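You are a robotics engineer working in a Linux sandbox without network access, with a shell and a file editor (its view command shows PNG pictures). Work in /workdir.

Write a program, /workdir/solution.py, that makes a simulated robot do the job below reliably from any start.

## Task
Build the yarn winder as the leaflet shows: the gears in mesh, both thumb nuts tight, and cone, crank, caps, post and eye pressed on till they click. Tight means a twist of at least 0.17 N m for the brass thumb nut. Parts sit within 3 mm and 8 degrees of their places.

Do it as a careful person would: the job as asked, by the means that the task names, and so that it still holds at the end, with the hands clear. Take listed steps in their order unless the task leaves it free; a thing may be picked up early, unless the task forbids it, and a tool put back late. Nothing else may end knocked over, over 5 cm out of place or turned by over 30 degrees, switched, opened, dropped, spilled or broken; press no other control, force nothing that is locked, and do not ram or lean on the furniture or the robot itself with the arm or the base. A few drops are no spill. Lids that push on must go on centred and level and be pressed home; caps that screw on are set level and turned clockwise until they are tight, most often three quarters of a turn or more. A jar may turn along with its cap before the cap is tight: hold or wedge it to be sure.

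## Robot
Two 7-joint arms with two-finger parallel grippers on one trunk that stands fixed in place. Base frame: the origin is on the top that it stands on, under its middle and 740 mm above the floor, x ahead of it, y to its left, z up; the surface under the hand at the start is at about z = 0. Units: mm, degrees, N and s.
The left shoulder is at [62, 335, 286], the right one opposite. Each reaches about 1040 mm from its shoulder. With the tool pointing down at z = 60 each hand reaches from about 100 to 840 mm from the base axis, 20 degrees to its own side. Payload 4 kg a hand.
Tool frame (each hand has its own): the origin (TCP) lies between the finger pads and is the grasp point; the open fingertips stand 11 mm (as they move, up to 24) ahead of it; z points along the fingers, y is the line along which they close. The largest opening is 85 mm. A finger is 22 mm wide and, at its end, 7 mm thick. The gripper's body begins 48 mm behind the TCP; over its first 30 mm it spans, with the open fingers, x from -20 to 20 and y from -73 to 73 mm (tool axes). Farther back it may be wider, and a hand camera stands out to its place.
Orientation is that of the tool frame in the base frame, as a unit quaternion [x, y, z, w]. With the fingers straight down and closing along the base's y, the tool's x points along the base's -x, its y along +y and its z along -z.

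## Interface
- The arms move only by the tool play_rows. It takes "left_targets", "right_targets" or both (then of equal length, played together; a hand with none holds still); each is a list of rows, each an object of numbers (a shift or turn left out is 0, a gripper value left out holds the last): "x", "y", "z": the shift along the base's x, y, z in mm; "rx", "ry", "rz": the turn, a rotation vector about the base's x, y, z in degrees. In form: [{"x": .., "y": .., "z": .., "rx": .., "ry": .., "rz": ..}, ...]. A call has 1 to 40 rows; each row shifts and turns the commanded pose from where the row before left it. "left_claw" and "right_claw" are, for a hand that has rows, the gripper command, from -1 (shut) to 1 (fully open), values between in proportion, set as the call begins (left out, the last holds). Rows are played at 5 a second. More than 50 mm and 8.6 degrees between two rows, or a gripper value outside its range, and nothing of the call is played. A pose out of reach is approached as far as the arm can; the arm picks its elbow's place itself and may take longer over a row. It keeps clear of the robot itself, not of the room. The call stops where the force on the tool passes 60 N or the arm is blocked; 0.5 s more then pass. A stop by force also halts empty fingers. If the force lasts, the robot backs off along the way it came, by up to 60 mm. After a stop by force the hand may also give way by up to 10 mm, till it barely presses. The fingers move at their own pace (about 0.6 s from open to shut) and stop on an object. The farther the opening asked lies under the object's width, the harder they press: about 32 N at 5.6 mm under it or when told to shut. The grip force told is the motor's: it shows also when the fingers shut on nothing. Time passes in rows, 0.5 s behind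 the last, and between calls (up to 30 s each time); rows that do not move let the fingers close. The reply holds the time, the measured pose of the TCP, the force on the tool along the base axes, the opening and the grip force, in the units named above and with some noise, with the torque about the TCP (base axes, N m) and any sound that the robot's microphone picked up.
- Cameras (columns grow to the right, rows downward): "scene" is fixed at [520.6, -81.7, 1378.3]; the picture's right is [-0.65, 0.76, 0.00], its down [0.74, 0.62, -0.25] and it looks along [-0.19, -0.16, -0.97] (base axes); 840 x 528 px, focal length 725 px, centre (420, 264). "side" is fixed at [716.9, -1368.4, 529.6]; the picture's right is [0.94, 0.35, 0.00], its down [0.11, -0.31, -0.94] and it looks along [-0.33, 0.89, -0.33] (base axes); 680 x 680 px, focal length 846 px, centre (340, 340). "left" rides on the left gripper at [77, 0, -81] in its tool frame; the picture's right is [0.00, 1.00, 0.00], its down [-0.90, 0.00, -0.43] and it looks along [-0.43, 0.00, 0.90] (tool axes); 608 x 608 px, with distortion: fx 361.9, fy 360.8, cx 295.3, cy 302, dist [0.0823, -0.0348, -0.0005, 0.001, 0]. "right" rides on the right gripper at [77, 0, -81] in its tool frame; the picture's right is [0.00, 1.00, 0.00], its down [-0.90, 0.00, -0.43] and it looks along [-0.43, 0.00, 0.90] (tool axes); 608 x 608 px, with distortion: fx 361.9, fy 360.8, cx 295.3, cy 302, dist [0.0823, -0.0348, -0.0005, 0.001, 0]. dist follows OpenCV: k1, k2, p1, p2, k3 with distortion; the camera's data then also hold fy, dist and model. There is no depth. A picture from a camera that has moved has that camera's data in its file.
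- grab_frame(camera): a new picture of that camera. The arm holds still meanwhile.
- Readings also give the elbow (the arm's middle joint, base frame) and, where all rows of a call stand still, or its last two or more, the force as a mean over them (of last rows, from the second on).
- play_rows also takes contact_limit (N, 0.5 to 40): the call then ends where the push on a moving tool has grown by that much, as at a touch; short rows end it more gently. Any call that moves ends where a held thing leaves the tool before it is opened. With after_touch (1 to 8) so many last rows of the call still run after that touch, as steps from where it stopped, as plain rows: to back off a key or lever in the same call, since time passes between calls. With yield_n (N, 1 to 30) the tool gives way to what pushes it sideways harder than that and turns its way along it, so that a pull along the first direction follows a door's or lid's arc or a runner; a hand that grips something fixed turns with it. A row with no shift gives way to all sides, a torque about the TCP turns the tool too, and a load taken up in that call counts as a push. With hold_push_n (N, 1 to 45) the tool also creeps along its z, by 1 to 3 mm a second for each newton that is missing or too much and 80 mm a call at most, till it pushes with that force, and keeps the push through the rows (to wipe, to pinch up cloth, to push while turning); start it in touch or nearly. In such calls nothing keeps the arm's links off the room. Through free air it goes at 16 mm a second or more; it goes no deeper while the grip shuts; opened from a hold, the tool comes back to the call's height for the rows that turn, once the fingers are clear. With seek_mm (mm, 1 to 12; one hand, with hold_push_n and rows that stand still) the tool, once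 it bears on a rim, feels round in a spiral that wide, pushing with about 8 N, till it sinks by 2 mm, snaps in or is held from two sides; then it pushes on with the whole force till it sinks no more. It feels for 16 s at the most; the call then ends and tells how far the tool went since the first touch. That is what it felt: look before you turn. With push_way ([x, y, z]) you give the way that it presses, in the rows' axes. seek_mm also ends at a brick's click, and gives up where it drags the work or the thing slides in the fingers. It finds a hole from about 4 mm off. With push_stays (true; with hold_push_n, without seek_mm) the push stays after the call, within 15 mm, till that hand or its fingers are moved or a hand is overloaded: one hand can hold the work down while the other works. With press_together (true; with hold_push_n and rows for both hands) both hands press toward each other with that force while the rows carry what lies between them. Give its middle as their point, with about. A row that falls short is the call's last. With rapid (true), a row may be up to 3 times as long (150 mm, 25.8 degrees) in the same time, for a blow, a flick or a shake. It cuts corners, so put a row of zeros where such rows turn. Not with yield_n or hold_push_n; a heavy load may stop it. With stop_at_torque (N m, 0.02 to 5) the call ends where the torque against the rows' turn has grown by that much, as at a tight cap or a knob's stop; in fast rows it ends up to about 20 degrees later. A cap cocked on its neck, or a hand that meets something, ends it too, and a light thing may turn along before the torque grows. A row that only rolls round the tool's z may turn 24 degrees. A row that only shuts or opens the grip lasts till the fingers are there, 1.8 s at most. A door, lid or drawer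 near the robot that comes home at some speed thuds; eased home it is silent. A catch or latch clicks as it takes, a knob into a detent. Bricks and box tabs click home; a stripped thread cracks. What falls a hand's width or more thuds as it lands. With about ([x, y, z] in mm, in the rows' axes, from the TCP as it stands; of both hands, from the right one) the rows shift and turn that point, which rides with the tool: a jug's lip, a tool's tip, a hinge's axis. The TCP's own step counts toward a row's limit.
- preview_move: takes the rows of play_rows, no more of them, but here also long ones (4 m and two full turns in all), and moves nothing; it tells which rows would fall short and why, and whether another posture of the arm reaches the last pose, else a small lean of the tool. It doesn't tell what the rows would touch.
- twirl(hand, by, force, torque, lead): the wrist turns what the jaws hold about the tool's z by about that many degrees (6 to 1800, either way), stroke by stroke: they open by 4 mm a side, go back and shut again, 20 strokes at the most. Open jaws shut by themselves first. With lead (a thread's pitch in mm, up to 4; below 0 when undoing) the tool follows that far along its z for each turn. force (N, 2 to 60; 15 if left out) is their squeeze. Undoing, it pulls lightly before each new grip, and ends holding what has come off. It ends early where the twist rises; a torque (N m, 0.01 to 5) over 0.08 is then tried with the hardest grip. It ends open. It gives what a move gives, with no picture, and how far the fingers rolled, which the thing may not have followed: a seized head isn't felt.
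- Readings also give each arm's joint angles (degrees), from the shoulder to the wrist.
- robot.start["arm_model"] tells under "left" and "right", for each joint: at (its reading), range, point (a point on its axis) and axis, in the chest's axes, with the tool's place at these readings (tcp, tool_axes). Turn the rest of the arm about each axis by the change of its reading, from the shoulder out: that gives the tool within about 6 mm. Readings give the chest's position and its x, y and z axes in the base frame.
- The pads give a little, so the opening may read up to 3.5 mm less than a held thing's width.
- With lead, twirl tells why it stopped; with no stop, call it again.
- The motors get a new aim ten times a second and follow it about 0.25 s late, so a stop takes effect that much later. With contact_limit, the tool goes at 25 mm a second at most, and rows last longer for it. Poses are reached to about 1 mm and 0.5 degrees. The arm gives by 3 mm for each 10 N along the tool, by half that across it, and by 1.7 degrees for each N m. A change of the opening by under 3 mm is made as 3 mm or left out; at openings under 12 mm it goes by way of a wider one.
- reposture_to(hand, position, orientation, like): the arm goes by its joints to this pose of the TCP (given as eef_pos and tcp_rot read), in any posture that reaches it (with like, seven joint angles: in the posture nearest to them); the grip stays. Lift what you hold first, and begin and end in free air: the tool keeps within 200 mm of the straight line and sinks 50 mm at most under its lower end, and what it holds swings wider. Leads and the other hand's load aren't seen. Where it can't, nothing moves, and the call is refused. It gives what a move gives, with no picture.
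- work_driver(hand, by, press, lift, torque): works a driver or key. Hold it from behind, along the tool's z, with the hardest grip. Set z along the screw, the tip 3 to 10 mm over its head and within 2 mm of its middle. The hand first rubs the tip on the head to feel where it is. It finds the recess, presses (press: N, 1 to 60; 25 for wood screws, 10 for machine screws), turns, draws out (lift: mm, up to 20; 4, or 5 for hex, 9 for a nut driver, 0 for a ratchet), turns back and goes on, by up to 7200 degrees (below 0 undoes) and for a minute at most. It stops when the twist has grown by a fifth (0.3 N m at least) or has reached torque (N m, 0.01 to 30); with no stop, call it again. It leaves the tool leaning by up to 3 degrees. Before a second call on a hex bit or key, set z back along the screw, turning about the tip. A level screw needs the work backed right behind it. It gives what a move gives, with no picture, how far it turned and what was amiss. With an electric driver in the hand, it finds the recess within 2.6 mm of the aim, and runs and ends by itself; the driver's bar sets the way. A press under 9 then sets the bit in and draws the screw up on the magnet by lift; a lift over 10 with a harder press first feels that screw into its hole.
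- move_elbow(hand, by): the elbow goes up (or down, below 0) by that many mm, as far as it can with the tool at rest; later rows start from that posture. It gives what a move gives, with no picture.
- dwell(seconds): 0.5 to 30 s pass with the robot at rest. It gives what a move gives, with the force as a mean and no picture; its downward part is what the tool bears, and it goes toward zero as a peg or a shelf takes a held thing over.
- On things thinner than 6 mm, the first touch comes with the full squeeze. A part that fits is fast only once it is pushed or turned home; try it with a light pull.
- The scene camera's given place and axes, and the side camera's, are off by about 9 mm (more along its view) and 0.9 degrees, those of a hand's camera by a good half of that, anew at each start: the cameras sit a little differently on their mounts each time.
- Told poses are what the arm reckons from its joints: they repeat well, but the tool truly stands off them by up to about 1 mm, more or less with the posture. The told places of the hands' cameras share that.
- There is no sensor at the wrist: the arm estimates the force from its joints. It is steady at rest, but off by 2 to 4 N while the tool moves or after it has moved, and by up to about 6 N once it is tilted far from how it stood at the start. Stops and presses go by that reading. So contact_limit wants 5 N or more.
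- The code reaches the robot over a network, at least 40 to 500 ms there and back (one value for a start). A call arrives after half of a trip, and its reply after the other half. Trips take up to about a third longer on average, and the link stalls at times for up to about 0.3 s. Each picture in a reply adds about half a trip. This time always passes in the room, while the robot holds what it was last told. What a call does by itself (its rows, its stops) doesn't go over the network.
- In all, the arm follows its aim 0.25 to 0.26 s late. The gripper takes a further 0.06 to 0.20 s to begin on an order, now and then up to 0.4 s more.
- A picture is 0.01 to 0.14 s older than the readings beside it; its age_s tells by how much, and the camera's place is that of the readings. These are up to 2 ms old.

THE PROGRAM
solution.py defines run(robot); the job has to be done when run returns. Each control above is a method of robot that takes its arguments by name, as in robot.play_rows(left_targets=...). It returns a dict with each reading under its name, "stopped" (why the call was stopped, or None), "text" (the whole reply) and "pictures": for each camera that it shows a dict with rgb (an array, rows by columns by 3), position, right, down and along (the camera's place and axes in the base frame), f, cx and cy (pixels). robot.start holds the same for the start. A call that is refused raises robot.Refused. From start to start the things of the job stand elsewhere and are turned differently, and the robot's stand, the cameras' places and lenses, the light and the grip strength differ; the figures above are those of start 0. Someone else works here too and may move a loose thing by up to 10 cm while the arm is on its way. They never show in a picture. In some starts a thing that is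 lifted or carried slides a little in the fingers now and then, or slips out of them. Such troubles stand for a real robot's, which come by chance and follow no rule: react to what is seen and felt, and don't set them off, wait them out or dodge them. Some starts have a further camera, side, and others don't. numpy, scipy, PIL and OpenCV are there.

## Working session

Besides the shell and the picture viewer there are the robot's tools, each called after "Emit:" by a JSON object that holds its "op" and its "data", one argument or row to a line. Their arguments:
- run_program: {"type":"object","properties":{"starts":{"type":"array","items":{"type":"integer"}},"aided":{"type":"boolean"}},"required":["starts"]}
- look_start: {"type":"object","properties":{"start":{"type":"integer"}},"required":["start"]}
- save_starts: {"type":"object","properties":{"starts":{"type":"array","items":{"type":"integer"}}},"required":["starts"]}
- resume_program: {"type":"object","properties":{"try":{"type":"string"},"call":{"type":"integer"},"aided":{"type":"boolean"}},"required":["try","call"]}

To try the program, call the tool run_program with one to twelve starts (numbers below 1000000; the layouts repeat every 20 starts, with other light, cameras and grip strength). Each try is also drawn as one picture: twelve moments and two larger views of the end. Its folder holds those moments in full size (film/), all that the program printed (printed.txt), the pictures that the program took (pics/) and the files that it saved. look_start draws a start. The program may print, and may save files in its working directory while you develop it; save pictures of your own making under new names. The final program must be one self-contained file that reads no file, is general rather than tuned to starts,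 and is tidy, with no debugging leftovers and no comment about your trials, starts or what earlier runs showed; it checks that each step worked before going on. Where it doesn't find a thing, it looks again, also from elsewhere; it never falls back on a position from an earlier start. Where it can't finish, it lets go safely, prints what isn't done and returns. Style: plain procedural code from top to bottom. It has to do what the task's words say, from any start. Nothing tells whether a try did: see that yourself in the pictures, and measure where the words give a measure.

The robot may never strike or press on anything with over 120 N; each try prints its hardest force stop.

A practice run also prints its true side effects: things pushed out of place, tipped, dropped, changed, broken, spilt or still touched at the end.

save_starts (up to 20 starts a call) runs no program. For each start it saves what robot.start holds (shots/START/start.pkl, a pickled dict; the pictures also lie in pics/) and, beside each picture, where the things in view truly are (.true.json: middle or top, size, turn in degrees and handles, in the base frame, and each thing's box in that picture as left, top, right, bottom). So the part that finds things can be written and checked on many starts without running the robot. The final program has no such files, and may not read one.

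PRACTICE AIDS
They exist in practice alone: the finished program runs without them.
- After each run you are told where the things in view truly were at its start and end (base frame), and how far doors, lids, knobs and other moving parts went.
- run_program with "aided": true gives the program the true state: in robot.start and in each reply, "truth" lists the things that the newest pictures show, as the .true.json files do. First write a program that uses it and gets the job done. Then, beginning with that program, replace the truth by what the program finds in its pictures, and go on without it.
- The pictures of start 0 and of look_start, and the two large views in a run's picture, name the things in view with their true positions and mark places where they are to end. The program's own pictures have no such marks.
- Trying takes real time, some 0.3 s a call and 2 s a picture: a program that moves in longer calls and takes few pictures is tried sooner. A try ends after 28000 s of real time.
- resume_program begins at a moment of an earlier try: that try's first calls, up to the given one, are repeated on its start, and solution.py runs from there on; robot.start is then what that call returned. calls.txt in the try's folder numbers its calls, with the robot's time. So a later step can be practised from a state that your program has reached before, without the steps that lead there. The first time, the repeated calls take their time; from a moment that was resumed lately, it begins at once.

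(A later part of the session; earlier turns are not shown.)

```bash
cd /workdir; ps aux --sort=-%cpu | head -8; ls -la /tmp/all_d/; for f in /tmp/all_d/*.txt; do echo == $f; tail -8 $f; done
```

```text
USER       PID %CPU %MEM    VSZ   RSS TTY      STAT START   TIME COMMAND
agent    10757 50.0  0.1   7112  4220 ?        R    13:05   0:00 ps aux --sort=-%cpu
root      9155  0.8  0.0      0     0 ?        I    09:01   2:05 [kdamond.0]
root        51  0.6  0.0      0     0 ?        S    Dec25   7:36 [kswapd0]
root         1  0.2  0.3  64456 12648 ?        S<Ll Dec25   2:40 /process_api --firecracker-init --addr 0.0.0.0:2024 --max-ws-buffer-size 32768 --block-local-connections --log-vsock-port 5002 --control-vsock-port 5001 --listen-vsock-port 2024 --tcp-readiness-only --auth-required
total 132
drwxr-xr-x  2 agent agent   4096 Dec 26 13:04 .
drwxrwxrwt 14 root  root    4096 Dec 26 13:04 ..
-rw-r--r--  1 agent agent      0 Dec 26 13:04 12.txt
-rw-r--r--  1 agent agent      0 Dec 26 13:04 19.txt
-rw-r--r--  1 agent agent 125996 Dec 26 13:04 solution.py
== /tmp/all_d/12.txt
== /tmp/all_d/19.txt
```

```bash
cd /workdir; ls runs | tail -20; ls runs/032_start134 | head -30; wc -l src/*.py
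```

```text
030_start104
030_start109
030_start112
030_start114
030_start115
030_start116
030_start117
030_start118
031_start117
031_start118
031_start19
031_start3
032_start120
032_start127
032_start131
032_start134
032_start136
032_start137
032_start138
032_start139
calls.txt
film
film.png
log.txt
moves.pkl
o003_calib.jpg
o006_calib.jpg
o017_take_bush.jpg
o021_exam0_bush.jpg
o021_exam1_bush.jpg
o021_exam2_bush.jpg
o023_take_bush.jpg
o024_line_bush.jpg
o025_done_bush.jpg
o027_take_bush.jpg
o028_line_bush.jpg
o029_done_bush.jpg
o031_take_bush.jpg
o032_down_bush.jpg
o033_take_bush.jpg
o034_line_bush.jpg
o035_done_bush.jpg
o037_take_pinion.jpg
o038_line_pinion.jpg
o039_done_pinion.jpg
o041_take_double_gear.jpg
o042_down_double_gear.jpg
o043_take_double_gear.jpg
o044_line_double_gear.jpg
o045_done_double_gear.jpg
    90 src/a_head.py
   139 src/b_shapes.py
   192 src/c_vision.py
   211 src/d_arms.py
   342 src/e_motion.py
   150 src/f_find.py
   333 src/f_parts.py
   242 src/f_refind.py
   298 src/g_plan.py
   150 src/h_handle.py
   348 src/i_build.py
  2495 total
```

```bash
cd /workdir; cat src/a_head.py src/b_shapes.py
```

```text
"""Builds the yarn winder of the leaflet with two arms and their hand cameras.

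Lengths are in mm and angles in degrees. A pose is a 4 x 4 matrix in the robot's frame.
The frame of a part has its origin in the middle of its underside and z up, as it is built in.
The frame of the winder's base has x from the post to the crank and y toward the leaflet.
"""
import functools
import itertools
from types import SimpleNamespace as Record

import cv2
import numpy as np
from numpy.linalg import inv, norm
from scipy.ndimage import gaussian_filter
from scipy.spatial.distance import cdist
from scipy.spatial.transform import Rotation

HANDS = ("left", "right")
world = Record()


class Setback(Exception):
    """Something did not go as planned; the step is looked at anew."""


class DeadEnd(Exception):
    """The job can't be finished."""


# ---------------------------------------------------------------- geometry

def pose(shift=(0, 0, 0), turn=(0, 0, 0)):
    T = np.eye(4)
    T[:3, :3] = cv2.Rodrigues(np.radians(np.array(turn, float)))[0]
    T[:3, 3] = shift
    return T


def spin(angle):
    return pose(turn=(0, 0, angle))


def raised(T, height):
    return pose((0, 0, height)) @ T


def backed(T, distance):
    return T @ pose((0, 0, -distance))


def apply(T, points):
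    return np.asarray(points, float) @ T[:3, :3].T + T[:3, 3]


def unit(v):
    return v / np.maximum(norm(v, axis=-1, keepdims=True), 1e-9)


def wrap(angle, period=360):
    return (angle + period / 2) % period - period / 2


def heading(v):
    return np.degrees(np.arctan2(v[1], v[0]))


def lean(T):
    return np.degrees(np.arccos(np.clip(T[2, 2], -1, 1)))


def step_between(A, B):
    """The shift and the turn from pose A to pose B, along the robot's axes."""
    turn = Rotation.from_matrix(B[:3, :3] @ A[:3, :3].T).as_rotvec(degrees=True)
    return np.r_[B[:3, 3] - A[:3, 3], turn]


def stepped(T, step):
    return pose(T[:3, 3] + step[:3], step[3:]) @ pose(-T[:3, 3]) @ T


def line(A, B, shift=20.0, turn=6.0):
    """Evenly spaced poses after A, up to B."""
    step = step_between(A, B)
    count = int(max(norm(step[:3]) / shift, norm(step[3:]) / turn)) + 1
    return [stepped(A, step * (i + 1) / count) for i in range(count)]


def pointing(point, yaw, tilt=0):
    """A tool pose with the fingers down. At a tilt below zero the camera is on the upper side."""
    return pose(point) @ spin(yaw) @ pose(turn=(0, 180 - tilt, 0))
# ---------------------------------------------------------------- shapes of the parts

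def rectangle(a, b, corner=0.0):
    if not corner:
        return np.array([[a, -b], [a, b], [-a, b], [-a, -b]], float)
    half = np.array([[a, corner - b], [a, b - corner], [a - corner, b], [corner - a, b]], float)
    return np.vstack([half, -half])


def loft(*levels, x=0.0, y=0.0):
    """A convex solid from (outline, height) levels; a single level is a mark on a face."""
    return np.array([np.c_[outline, np.full(len(outline), z)] for outline, z in levels]) + (x, y, 0)


def lathe(*levels, x=0.0, sides=24):
    angle = np.arange(sides) * 2 * np.pi / sides
    circle = np.c_[np.cos(angle), np.sin(angle)] * (1 + 2.5 / sides ** 2)
    return loft(*[(circle * radius, z) for radius, z in levels], x=x)


def rod(radius, low, high, chamfer=0.0, x=0.0):
    if not chamfer:
        return lathe((radius, low), (radius, high), x=x, sides=32)
    return lathe((radius, low), (radius, high - 1.5 * chamfer), (radius - chamfer, high), x=x)


def prism(outline, low, high):
    return loft((outline, low), (outline, high))


def peg(half, low, high, chamfer, x=0.0, y=0.0):
    side, top = rectangle(half, half), rectangle(half - chamfer, half - chamfer)
    return loft((side, low), (side, high - 2 * chamfer), (top, high), x=x, y=y)


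def toothed(count, root, tip, low, high, phase=0):
    middle = root + 0.55 * (tip - root)
    tooth = np.array([[root - 1, -1.6], [middle, -1.4], [tip, -0.6], [tip, 0.6], [middle, 1.4], [root - 1, 1.6]])
    teeth = [apply(spin(phase + 360 * i / count), prism(tooth, low, high)) for i in range(count)]
    return [rod(root, low, high)] + teeth


def hole(radius, z, x=0.0):
    return lathe((radius, z), x=x)


def underside(mark):
    return mark[:, ::-1]


def skin(solid, spacing):
    """Points all over the sides and the top of a solid."""
    solid = np.concatenate([solid, 0 * solid[-1:] + solid[-1].mean(axis=0)])
    rings = np.vstack([np.linspace(a, b, int(norm(b - a, axis=1).max() / spacing) + 2) for a, b in zip(solid, solid[1:])])
    after = np.roll(rings, -1, axis=1)
    return np.linspace(rings, after, int(norm(after - rings, axis=2).max() / spacing) + 2).reshape(-1, 3)


def make_shape(solids, marks=()):
    """Points along all edges with the faces beside them, and the planes that bound each solid."""
    edges, planes = [], []
    for index, piece in enumerate([*solids, *marks]):
        after = np.roll(piece, -1, axis=1)
        centre = piece[-1].mean(axis=0)
        top = np.broadcast_to(unit(np.cross(piece[-1] - centre, after[-1] - centre).sum(axis=0)), piece[:1].shape)
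        if len(piece) == 1:
            edges += [(a, b, top[0, 0], top[0, 0], True, -1) for a, b in zip(piece[0], after[0])]
            continue
        side = unit(np.cross(after[:-1] - piece[:-1], piece[1:] - piece[:-1]))
        faces = np.concatenate([-top, side, top])
        rims, ribs = (piece, after, faces[:-1], faces[1:]), (piece[:-1], piece[1:], np.roll(side, 1, axis=1), side)
        for group, blunt in ((rims, 0.82), (ribs, 0.6)):
            edges += [(a, b, m, n, m @ n < blunt, index) for a, b, m, n in zip(*[g.reshape(-1, 3) for g in group])]
        normals = np.vstack([side.reshape(-1, 3), -top[0, 0], top[0, 0]])
        anchors = np.vstack([piece[:-1].reshape(-1, 3), piece[0, 0], piece[-1, 0]])
        planes.append(np.c_[normals, -np.sum(normals * anchors, axis=1)])
    a, b, face1, face2, sharp, owner = map(np.array, zip(*edges))
    counts = np.maximum(np.round(norm(b - a, axis=1) / 1.5), 1).astype(int)
    edge = np.repeat(np.arange(len(a)), counts)
    points = a[edge] + (b - a)[edge] * np.concatenate([(np.arange(n) + 0.5) / n for n in counts])[:, None]
    corners = np.vstack([solid.reshape(-1, 3) for solid in solids])
    middle = (corners.min(axis=0) + corners.max(axis=0)) / 2
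    radius = norm(corners - middle, axis=1).max()
    spacing = np.clip(radius / 12, 4, 10)
    cloud = np.vstack([corners, points] + [skin(solid, spacing) for solid in solids])
    cloud = cloud[np.unique(np.round(cloud / spacing), axis=0, return_index=True)[1]]
    volumes = [np.ptp(solid, axis=(0, 1)).prod() for solid in solids]
    hulls = [skin(solid, 15) if radius > 150 else solid.reshape(-1, 3) for solid in solids]
    return Record(hulls=hulls, corners=corners, points=points, along=unit(b - a)[edge], face1=face1[edge],
                  face2=face2[edge], sharp=sharp[edge], owner=owner[edge], planes=np.vstack(planes),
                  first_plane=np.cumsum([0] + [len(p) for p in planes[:-1]]), cloud=cloud, middle=middle, radius=radius,
                  centroid=np.average([solid.mean(axis=(0, 1)) for solid in solids], axis=0, weights=volumes))


AXLES = (-31, 8, 50)
STUDS = (-62, 92)
POST_PEG = (-94, 22)
CRANK_PIN = 34
CRANK_OUTLINE = np.array([[42.9, -3.8], [42.9, 3.8], [39, 8.2], [-5.4, 14], [-12.9, 8.1], [-12.9, -8.1],
                          [-5.4, -14], [39, -8.2]])
EYE_RING = pose((0, 0, 22.2), (0, 90, 0))
SHEET = pose((0, 2.1, 3.7), (-29.5, 0, 0))
PANELS = [apply(SHEET @ pose((80.9 * (column - 2), 0, 51.7 + 87.9 * row), (90, 0, 0)), loft((rectangle(40.45, 43.95), 0)))
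          for column in range(5) for row in range(3) if (column + row) % 2 == 0]
PINS = [rod(3.9, 14, 44, 0.7, x) for x in AXLES] + [rod(2.85, 14, 66, 0.5, x) for x in STUDS]
SHAPES = {
    "base": make_shape([prism(rectangle(110, 40, 9), 2.4, 14), peg(4.9, 14, 28.5, 0.7, *POST_PEG), *PINS]),
    "pins": make_shape(PINS),
    "bush": make_shape([rod(9.8, 0, 2.4), rod(6.3, 2.4, 26.8)], [hole(4.1, 26.8), underside(hole(4.3, 0))]),
    "pinion": make_shape(toothed(10, 11.8, 17.4, 0, 9.7, 18) + [rod(10, 9.7, 54.2), peg(5.85, 54.2, 65, 1.25)],
                         [underside(hole(6.8, 0))]),
    "double gear": make_shape(toothed(16, 20.75, 26.35, 0, 9.8) + toothed(10, 11.7, 17.4, 9.8, 20.9, 18)
                              + [rod(9.9, 20.9, 37, 1.3)], [underside(hole(6.8, 0))]),
    "drive gear": make_shape(toothed(18, 23.8, 29.3, 11.4, 21) + [rod(10, 0, 54.2), peg(5.85, 54.2, 65, 1.25)],
                             [underside(hole(6.8, 0))]),
    "spacer": make_shape([rod(7.9, 0, 32)], [hole(3.3, 32), underside(hole(3.3, 0))]),
    "bridge": make_shape([prism(rectangle(90, 16, 6), 0, 8)],
                         [hole(3.65, 8, x - 15) for x in STUDS] + [hole(10.6, 8, x - 15) for x in AXLES]),
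    "nut": make_shape([rod(7, 0, 4), rod(12.5, 4, 14)], [hole(2.95, 14), underside(hole(2.95, 0))]),
    "platter": make_shape([rod(27.9, 0, 10.6), rod(11.9, 10.6, 26.8, 1.35)]),
    "cone": make_shape([lathe((21, 0), (14, 69.7), sides=32), rod(4.9, 69.7, 77.7, 1)], [underside(hole(12.2, 0))]),
    "green cap": make_shape([lathe((13.9, 0), (13.9, 7), (13.1, 12.1), (7, 14), sides=32)], [underside(hole(5.2, 0))]),
    "crank": make_shape([prism(CRANK_OUTLINE, 0, 13), rod(3.86, 13, 44.9, 1, CRANK_PIN)],
                        [loft((rectangle(6.35, 6.35), 13)), underside(loft((rectangle(6.35, 6.35), 0)))]),
    "grip": make_shape([rod(9.9, 0, 24)], [hole(4.25, 24), underside(hole(4.25, 0))]),
    "end cap": make_shape([lathe((8, 0), (8, 9.7), (5.1, 12.8))], [underside(hole(4.1, 0))]),
    "post": make_shape([prism(rectangle(10, 10, 2.6), 0, 19.6), prism(rectangle(6.9, 6.9, 2.1), 19.6, 91.7),
                        peg(3.7, 91.7, 101, 0.8)], [underside(loft((rectangle(5.2, 5.2), 0)))]),
    "eye": make_shape([prism(rectangle(7.9, 7.9, 1.9), 0, 14), apply(EYE_RING, lathe((9.4, -2.25), (9.4, 2.25)))],
                      [apply(EYE_RING, hole(4.9, 2.25)), apply(EYE_RING, underside(hole(4.9, -2.25))),
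                       underside(loft((rectangle(4, 4), 0)))]),
    "leaflet": make_shape([apply(SHEET, prism(rectangle(211.5, 1.5) + (0, 1.5), 0, 300)),
                           prism(rectangle(211.5, 94) + (0, 101), 0, 2),
                           loft((rectangle(125, 60) + (0, 90), 2), (rectangle(125, 2) + (0, 108), 175))], PANELS),
    "rest": make_shape([prism(rectangle(5, 25) + (x, 0), 0, 12) for x in (-54, 54)] + [prism(rectangle(50, 5), 0, 3)]),
    "pole": make_shape([rod(50, 0, 45), rod(36, 45, 88), prism(rectangle(100, 28) - (20, 0), 88, 110),
                        rod(18, 110, 900) - np.array([0, 240])[:, None, None] * (1, 0, 0)]),
    "foot": make_shape([rod(53, 0, 200), lathe((53, 200), (72, 240), (72, 345))]),
}
```

View /workdir/runs/032_start134/film.png

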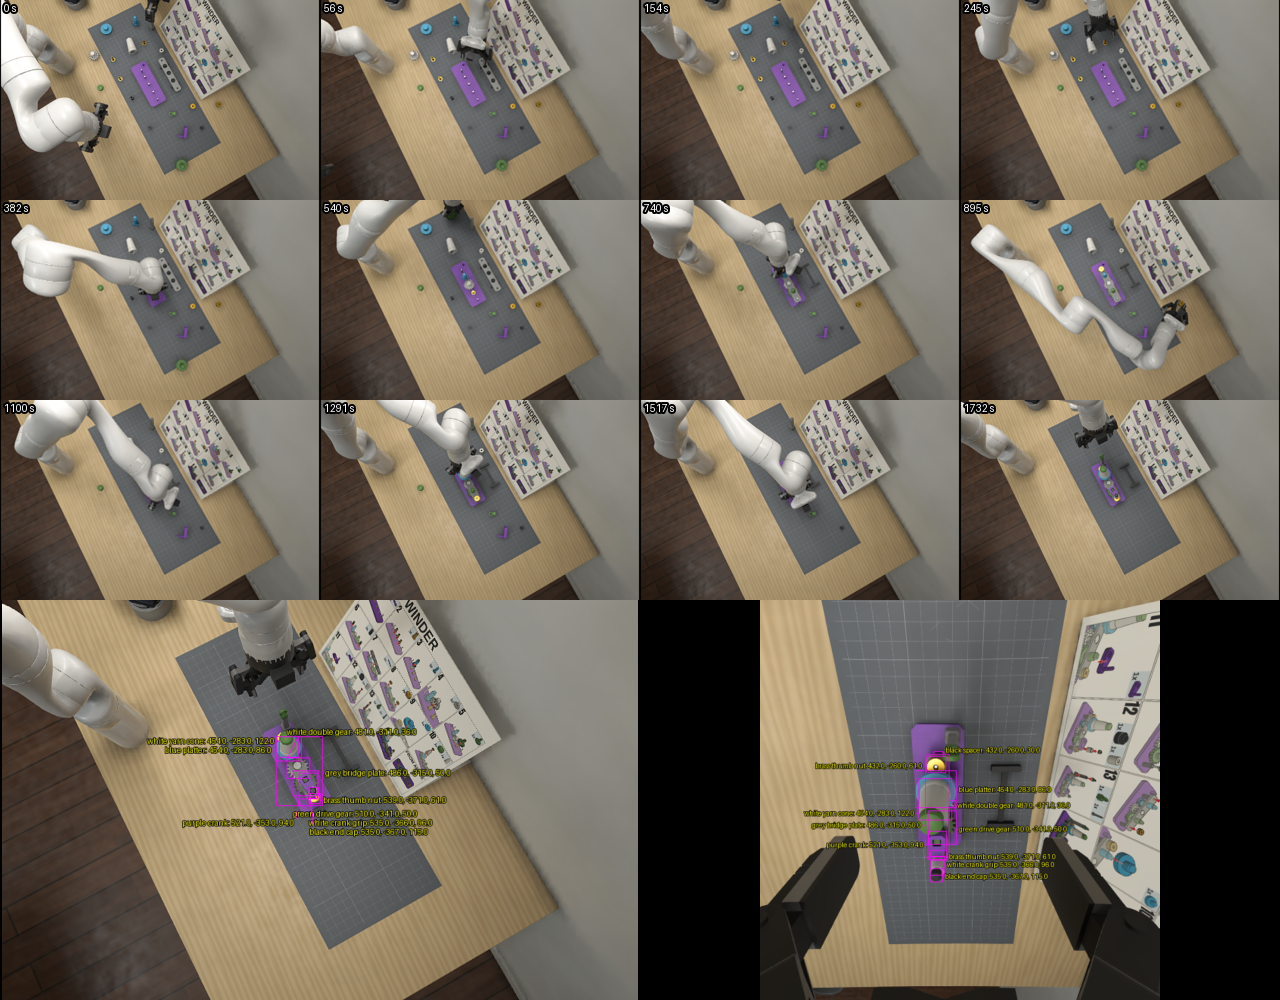

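```bash
cd /workdir; cat src/c_vision.py src/d_arms.py
```

```text
# ---------------------------------------------------------------- measuring in pictures

def make_view(name, picture):
    axes = np.stack([picture["right"], picture["down"], picture["along"]], axis=1)
    told = pose(picture["position"], Rotation.from_matrix(axes).as_rotvec(degrees=True))
    smooth = cv2.GaussianBlur(picture["rgb"].astype(np.float32) / 255, (0, 0), 0.6)
    lens = np.array([[picture["f"], 0, picture["cx"]], [0, picture.get("fy", picture["f"]), picture["cy"]], [0, 0, 1]])
    view = Record(name=name, told=told, lens=lens, dist=np.array(picture.get("dist", np.zeros(5)), float),
                  rgb=picture["rgb"], lab=cv2.cvtColor(smooth, cv2.COLOR_RGB2Lab), size=np.array(smooth.shape[1::-1]),
                  clear=np.ones(smooth.shape[:2], np.uint8))
    if name in HANDS:
        view.tool, view.opening = tool(name), opening(name)
        mask_fingers(view)
    return view


def photograph(name):
    reply = world.robot.grab_frame(camera=name)
    listen(reply)
    view = make_view(name, reply["pictures"][name])
    note_shot(view, reply)  #D
    return view


def camera(view, mount=None):
    """The camera's pose, corrected for the way it sits on its mount."""
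    mount = world.mounts.get(view.name, np.zeros(6)) if mount is None else mount
    return view.told @ pose(mount[:3], mount[3:])


def project(view, points, mount=None):
    local = apply(inv(camera(view, mount)), points)
    flat = local[..., :2] / np.maximum(local[..., 2:], 5)
    k1, k2, p1, p2, k3 = view.dist
    r = np.minimum(np.sum(flat ** 2, axis=-1, keepdims=True), 2)
    gain = 1 + r * (k1 + r * (k2 + r * k3)) + 2 * np.clip(flat, -1.5, 1.5) @ [[p2], [p1]]
    return (flat * gain + r * (p2, p1)) * np.diag(view.lens)[:2] + view.lens[:2, 2]


def on_level(view, pixels, height):
    """Where the rays through these pixels meet a level plane."""
    C = camera(view)
    flat = cv2.undistortPoints(np.array(pixels, float).reshape(-1, 1, 2), view.lens, view.dist)[:, 0]
    rays = np.c_[flat, np.ones(len(flat))] @ C[:3, :3].T
    return C[:3, 3] + rays * (height - C[2, 3]) / np.minimum(rays[:, 2:], -0.02)


def paint(view, image, solids, value, corner=0):
    """Draws convex clouds of points into an image that begins at a corner pixel of the view."""
    points, C = np.vstack(solids), camera(view)
    pixels = np.round((project(view, points) - corner) * 8).astype(np.int32)
    ahead, ends = (points - C[:3, 3]) @ C[:3, 2] > 5, np.cumsum([len(solid) for solid in solids])[:-1]
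    for outline, kept in zip(np.split(pixels, ends), np.split(ahead, ends)):
        if kept.sum() > 2:
            cv2.fillConvexPoly(image, cv2.convexHull(outline[kept]), value, shift=3)
    return image


def mask_fingers(view):
    signs = np.array(list(itertools.product((-1, 1), repeat=3)))
    boxes = finger_boxes(view.opening) + [box((-22, 22), (-80, 80), (-90, -55))]
    solids = [apply(view.tool, each[:3] + signs * each[3:6]) for each in boxes]
    view.clear = cv2.erode(paint(view, np.ones_like(view.clear), solids, 0), np.ones((5, 5)))


def sample(image, pixels):
    pixels = np.float32(pixels)
    values = cv2.remap(image, pixels.reshape(len(pixels), -1, 2), None, cv2.INTER_LINEAR, borderMode=cv2.BORDER_REPLICATE)
    return values.reshape(pixels.shape[:-1] + image.shape[2:])


def in_sight(view, pixels, border=6):
    inside = np.all((pixels > border) & (pixels < view.size - border), axis=-1)
    index = np.clip(np.round(pixels).astype(int), 0, view.size - 1)
    return inside & (view.clear[index[..., 1], index[..., 0]] > 0)


def hidden(shape, eye, points, owner=None):
    """Which points lie behind a solid of the shape, seen from the eye (all in the shape's frame)."""
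    rays = unit(points - eye)
    offset = shape.middle - eye
    near = np.flatnonzero(norm(np.cross(rays, offset), axis=1) < shape.radius)
    result = np.zeros(len(points), bool)
    if len(near):
        at_point = points[near] @ shape.planes[:, :3].T + shape.planes[:, 3] + 0.15
        change = shape.planes[:, :3] @ eye + shape.planes[:, 3] + 0.15 - at_point
        crossing = -at_point / np.where(np.abs(change) < 1e-9, 1e-9, change)
        enters = np.maximum.reduceat(np.where(change < 0, crossing, 0), shape.first_plane, axis=1)
        leaves = np.minimum.reduceat(np.where(change < 0, 1, crossing), shape.first_plane, axis=1)
        hit = np.maximum(enters, 0) < np.minimum(leaves, 1)
        if owner is not None:
            hit &= owner[near, None] != np.arange(hit.shape[1])
        result[near] = hit.any(axis=1)
    return result


def visible_edges(view, things, others):
    """The points on the things' edges that the view should show: also their pixels, normals and foreshortening."""
    eye = camera(view)[:3, 3]
    points, along = [], []
    for thing in things:
        shape, local_eye = SHAPES[thing.kind], apply(inv(thing.T), eye)
        sight = local_eye - shape.points
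        front1, front2 = np.sum(shape.face1 * sight, axis=1) > 0, np.sum(shape.face2 * sight, axis=1) > 0
        index = np.flatnonzero((front1 != front2) | (front1 & shape.sharp))
        index = index[in_sight(view, project(view, apply(thing.T, shape.points[index])))]
        index = index[~hidden(shape, local_eye, shape.points[index], shape.owner[index])]
        for other in [*things, *others]:
            if other is not thing and len(index):
                back = inv(other.T)
                index = index[~hidden(SHAPES[other.kind], apply(back, eye), apply(back @ thing.T, shape.points[index]))]
        points.append(apply(thing.T, shape.points[index]))
        along.append(shape.along[index] @ thing.T[:3, :3].T)
    points, along = np.vstack(points), np.vstack(along)
    pixels = project(view, points)
    tangent = unit(project(view, points + 0.5 * along) - pixels)
    return points, pixels, tangent[:, ::-1] * (1, -1), norm(np.cross(along, unit(points - eye)), axis=1)


def nearest_edges(image, pixels, normals, reach):
    """For each pixel: how far along its normal an edge lies in the image, and how clear that edge is."""
    steps = np.arange(-reach - 1, reach + 1.1, 0.5)
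    across = pixels[:, None] + steps[:, None] * normals[:, None]
    profile = sum(sample(image, across + k * normals[:, None, ::-1] * (1, -1)) for k in (-1, 0, 1)) / 3
    slope = norm(profile[:, 2:] - profile[:, :-2], axis=2)
    inner = slope[:, 1:-1]
    peak = (inner >= slope[:, 2:]) & (inner >= slope[:, :-2])
    best = np.argmax(peak * inner / (inner + 6) * np.exp(-(steps[2:-2] / reach) ** 2), axis=1)
    rows = np.arange(len(best))
    before, top, after = (slope[rows, best + i] for i in range(3))
    offset = steps[best + 2] + 0.25 * (before - after) / np.minimum(before - 2 * top + after, -1e-6)
    return np.clip(offset, -reach - 1, reach + 1), peak[rows, best] * top ** 2 / (top ** 2 + 9)


def fit_edges(things, views, spread, reaches=(5, 3, 2, 1.5), frame=None, others=(), calibrate=False, layer="lab"):
    """Finds the motion that lays the things' edges on those of the pictures, and a score from 0 to 1.

    spread: how far they may be off, in shifts and turns along the axes of frame (level axes if left out).
    With calibrate, the mount of the views' camera is corrected as well.
    """
    frame = pose(things[0].T[:3, 3]) if frame is None else frame
    name = views[0].name
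    first_mount = world.mounts.get(name, np.zeros(6))
    spread = np.r_[spread, np.array([5, 5, 5, 0.6, 0.6, 0.6]) * calibrate]
    free = np.flatnonzero(spread)
    x = np.zeros(12)
    score = 0.0

    def motion(x):
        return frame @ pose(x[:3], x[3:6]) @ inv(frame)

    def misses(x):
        mount = first_mount + x[6:] if calibrate else None
        return np.concatenate([np.sum((project(view, apply(motion(x), points), mount) - found) * normals, axis=1)
                               for view, points, found, normals in seen])

    for reach in reaches:
        seen, weights = [], []
        moved = [Record(kind=thing.kind, T=motion(x) @ thing.T) for thing in things]
        for view in views:
            points, pixels, normals, length = visible_edges(view, moved, others)
            if len(points) >= 8:
                offset, weight = nearest_edges(getattr(view, layer), pixels, normals, reach)
                seen.append((view, apply(inv(motion(x)), points), pixels + normals * offset[:, None], normals))
                weights.append([weight * length, length])
        if not seen:
            return np.eye(4), 0.0
        clarity, length = np.hstack(weights)
        miss = misses(x)
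        slopes = np.stack([(misses(x + 0.01 * np.eye(12)[i]) - miss) / 0.01 for i in free], axis=1)
        prior = 1 / spread[free] ** 2
        change = np.zeros(len(free))
        for width in (1, 0.6, 0.4, 0.3):
            weight = clarity / (1 + ((miss + slopes @ change) / (width * reach)) ** 2) ** 2
            change = -np.linalg.solve(slopes.T @ (slopes * weight[:, None]) + np.diag(prior),
                                      slopes.T @ (weight * miss) + prior * x[free])
        x[free] += change
        score = np.sum(clarity * np.exp(-(miss + slopes @ change) ** 2)) / length.sum()
        if calibrate:
            world.mounts[name] = first_mount + x[6:]
    return motion(x), score


def all_but(*things):
    return [thing for thing in world.things if all(thing is not skipped for skipped in things)]


def fit_thing(thing, views, spread, start=None, **options):
    """The pose of one thing in the pictures, and its score."""
    start = thing.T if start is None else start
    motion, score = fit_edges([Record(kind=thing.kind, T=start)], views, spread, others=all_but(thing), **options)
    return motion @ start, score
# ---------------------------------------------------------------- the arms and their room

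def tool(hand):
    turn = Rotation.from_quat(world.now[hand + "_tcp_rot"]).as_rotvec(degrees=True)
    return pose(world.now[hand + "_eef_pos"], turn)


def joints(hand):
    return np.array(world.now[hand + "_joint angles"], float)


def opening(hand):
    return world.now[hand + "_gripper_width"]


def other_hand(hand):
    return HANDS[1 - HANDS.index(hand)]


def read_arm(start, hand):
    model, chest = start["arm_model"][hand], np.array(start["chest position"])
    arm = Record(at=np.array(model["at"]), limits=np.array(model["range"]), points=np.array(model["point"]) + chest,
                 axes=unit(np.array(model["axis"])), tcp=np.array(model["tcp"]) + chest,
                 tool_axes=np.array(model["tool_axes"]).T)
    arm.crosses = [np.cross(np.eye(3), axis) for axis in arm.axes]
    points, axes, tools = forward(arm, np.zeros((1, 7)))
    arm.signs = np.sign(np.where(np.arange(7) % 2, axes[0, :, 1], axes[0, :, 2]))
    arm.stretched = tools[0, :3, :3]
    arm.lengths = np.diff(points[0, [1, 3, 5, 7], 2])
    arm.shoulder = np.r_[points[0, 0, :2], points[0, 1, 2]]
    return arm


def forward(arm, Q):
    """For rows of joint angles: the joints' points and the TCP, the joints' axes, and the tool poses."""
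    R, shift = np.tile(np.eye(3), (len(Q), 1, 1)), np.zeros((len(Q), 3))
    angles = np.radians(Q - arm.at)[:, :, None, None]
    points, axes = [], []
    for i in range(7):
        points.append(R @ arm.points[i] + shift)
        axes.append(R @ arm.axes[i])
        K = arm.crosses[i]
        R = R @ (np.eye(3) + np.sin(angles[:, i]) * K + (1 - np.cos(angles[:, i])) * (K @ K))
        shift = points[-1] - R @ arm.points[i]
    points.append(R @ arm.tcp + shift)
    tools = np.tile(np.eye(4), (len(Q), 1, 1))
    tools[:, :3, :3], tools[:, :3, 3] = R @ arm.tool_axes, points[-1]
    return np.stack(points, axis=1), np.stack(axes, axis=1), tools


def converge(arm, Q, T, bounded=False):
    """Corrects joint angles till they give pose T; also tells which of them do. If bounded, joints stop at their ends."""
    free = np.ones((len(Q), 7, 1))
    for _ in range(5):
        points, axes, tools = forward(arm, Q)
        turn = Rotation.from_matrix(T[:3, :3] @ tools[:, :3, :3].transpose(0, 2, 1)).as_rotvec()
        miss = np.c_[T[:3, 3] - points[:, 7], 300 * turn]
        J = free * np.concatenate([np.cross(axes, points[:, 7:] - points[:, :7]), 300 * axes], axis=2)
        Q = Q + np.degrees(J @ np.linalg.solve(J.transpose(0, 2, 1) @ J + 100 * np.eye(6), miss[..., None]))[..., 0]
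        if bounded:
            free, Q = free * (joint_room(arm, Q) >= 0)[..., None], np.clip(Q, *arm.limits.T)
    return wrap(Q), norm(miss, axis=1) < 2


def ball_joint(R, flipped):
    angles = np.degrees(np.c_[np.arctan2(R[:, 1, 2], R[:, 0, 2]), np.arccos(np.clip(R[:, 2, 2], -1, 1)),
                              np.arctan2(R[:, 2, 1], -R[:, 2, 0])])
    return angles * (1, -1, 1) + (180, 0, 180) if flipped else angles


def joint_room(arm, Q):
    return np.minimum(Q - arm.limits[:, 0], arm.limits[:, 1] - Q)


def strain(arm, Q):
    """How awkward postures are: near a joint's limit, stretched out, or twisted."""
    room = joint_room(arm, Q)
    twists = np.maximum(40 - room[:, ::2], 0).sum(axis=1) + 0.15 * np.abs(Q[:, [2, 4]]).sum(axis=1)
    return twists + 2 * np.maximum(15 - room[:, 1::2], 0).sum(axis=1) + np.maximum(35 - Q[:, 3], 0)


def postures(hand, T):
    """The postures with the elbow up that give tool pose T, the easiest first."""
    arm = world.arms[hand]
    upper, lower, wrist = arm.lengths
    span = T[:3, 3] - T[:3, 2] * wrist - arm.shoulder
    length = norm(span)
    if not 230 < length < upper + lower - 8 or abs(heading(span)) > 165:
        return np.zeros((0, 7))
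    ahead = span / length
    up = unit(np.array([0, 0, 1]) - ahead * ahead[2])
    along = (upper ** 2 - lower ** 2 + length ** 2) / (2 * length)
    swing = np.radians([1, -20, 20, -40, 40])[:, None]
    elbow = along * ahead + np.sqrt(upper ** 2 - along ** 2) * (np.cos(swing) * up + np.sin(swing) * np.cross(ahead, up))
    hinge = unit(np.cross(elbow, span - elbow))
    first, second = (np.stack([np.cross(hinge, z), hinge, z], axis=2) for z in (unit(elbow), unit(span - elbow)))
    bend = np.degrees(np.arccos(np.sum(first[:, :, 2] * second[:, :, 2], axis=1)))
    last = second.transpose(0, 2, 1) @ T[:3, :3] @ arm.stretched.T
    Q = np.vstack([np.c_[ball_joint(first, i), bend, ball_joint(last, j)] for i in (0, 1) for j in (0, 1)])
    Q, exact = converge(arm, Q * arm.signs, T)
    wound_up = np.abs(Q[:, [0, 2]] @ arm.signs[[0, 2]] - heading(span)) > 180
    Q = Q[exact & ~wound_up & (joint_room(arm, Q).min(axis=1) > 3)]
    return Q[np.argsort(strain(arm, Q))]


def fingertip(width):
    """How far the fingertips stand ahead of the TCP at an opening."""
    return np.sqrt(57.5 ** 2 - (max(width, 11) / 2 - 5.5) ** 2) - 33


def box(x, y, z, rounding=0.0):
    """A box between bounds, with its edges along z rounded: middle, half sizes and rounding."""
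    bounds = np.array([x, y, z], float)
    return np.r_[bounds.mean(axis=1), np.abs(bounds[:, 1] - bounds[:, 0]) / 2, rounding]


def finger_boxes(width):
    tip = fingertip(width)
    layers = ((11, 7.5, tip - 9, tip), (11, 13, tip - 38, tip - 7), (14, 22, tip - 38, tip - 23), (14, 33, -58, tip - 34))
    return [box((-x, x), (side * width / 2, side * (width / 2 + thick)), (low, high))
            for side in (-1, 1) for x, thick, low, high in layers]


@functools.cache
def hand_boxes(width):
    links = 62 + width * 11 / 85
    return np.array(finger_boxes(width) + [
        box((-20, 20), (-links, links), (-90, -48)), box((-38, 38), (-45, 45), (-100, -70), 36),
        box((-40, 40), (-40, 40), (-240, -95), 40), box((-52, 52), (-52, 52), (-360, -230), 52),
        box((-56, -30), (-19, 19), (-128, -79)), box((63, 100), (-19, 19), (-122, -78)),
        box((35, 70), (-10, 10), (-130, -100)), box((0, 82), (-46, 46), (-175, -128), 20)])


@functools.cache
def part_boxes(kind):
    corners = SHAPES[kind].corners
    low, high = corners.min(axis=0), corners.max(axis=0)
    round_part = norm(corners[:, :2], axis=1).max() < 1.1 * high[0]
    return np.array([box(*zip(low, high), high[0] * round_part)])


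def lowest(boxes, T, normal):
    """The least extent of boxes at pose T along a direction."""
    n = normal @ T[:3, :3]
    half = boxes[:, 3:6] - boxes[:, 6:] * (1, 1, 0)
    return np.min(boxes[:, :3] @ n - half @ np.abs(n) - boxes[:, 6] * norm(n[:2])) + normal @ T[:3, 3]


def clearance(boxes, T, cloud):
    """The distance, up to 30, from boxes at pose T to a cloud of points and to the wall."""
    low, high = (boxes[:, :3] - boxes[:, 3:6]).min(axis=0), (boxes[:, :3] + boxes[:, 3:6]).max(axis=0)
    for i in (1, 0, 2):
        along = cloud @ T[:3, i] - T[:3, 3] @ T[:3, i]
        cloud = cloud[(along > low[i] - 30) & (along < high[i] + 30)]
    local = (cloud - T[:3, 3]) @ T[:3, :3]
    outside = np.maximum(np.abs(local[:, None] - boxes[:, :3]) - boxes[:, 3:6] + boxes[:, 6:] * (1, 1, 0), 0)
    distance = np.hypot(np.maximum(np.hypot(outside[..., 0], outside[..., 1]) - boxes[:, 6], 0), outside[..., 2])
    return min(distance.min(initial=30), lowest(boxes, T, world.wall[:3]) + world.wall[3])


def above_table(boxes, T):
    return lowest(boxes, T, np.array([0, 0, 1.0]))


def obstacles(*ignored):
    return np.vstack([apply(thing.T, SHAPES[thing.kind].cloud) for thing in all_but(*ignored) if not thing.hand])


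def add_thing(kind, T):
    world.things.append(Record(kind=kind, T=T, hand=None))
    return world.things[-1]


def note_room():
    """Keeps what stands tall, for the arms' links to stay off."""
    cloud = obstacles()
    world.tall, world.postures = cloud[cloud[:, 2] > 85][::3], {}


def links(hand, q):
    """Points along the arm from the shoulder to the fingers."""
    points = forward(world.arms[hand], q[None])[0][0, [1, 3, 5, 7]]
    return np.vstack([np.linspace(a, b, 6) for a, b in zip(points, points[1:])])


def off_wall(points):
    return np.min(points @ world.wall[:3]) + world.wall[3]


def link_room(hand, q):
    """How much more room than they need the arm's links have, from the wall and from what stands tall."""
    points, wall_margins = links(hand, q)[3:13], np.clip(np.linspace(102, 62, 10), 70, 88)
    return min(off_wall(points - wall_margins[:, None] * world.wall[:3]), cdist(points, world.tall).min() - 58)


def is_cut_off(hand, T):
    """Whether pose T lies on the far side of a shoulder that stands too near the wall for the hand to pass."""
    shoulder, along = world.arms[hand].shoulder, np.cross(world.wall[:3], (0, 0, 1))
    return off_wall(shoulder) < 350 and ((T[:3, 3] - shoulder) @ along) * (shoulder @ along) > 0


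def easiest_posture(hand, T):
    """The easiest posture for pose T; None if there is none, or if it or the one with the highest elbow has no room."""
    key = (hand, (T * (50, 50, 50, 0.5)).round().astype(int).tobytes())
    if key not in world.postures:
        Q, world.postures[key] = [] if is_cut_off(hand, T) else postures(hand, T), None
        if len(Q) and all(link_room(hand, Q[i]) > 0 for i in {0, forward(world.arms[hand], Q)[0][:, 3, 2].argmax()}):
            world.postures[key] = Q[0]
    return world.postures[key]
```

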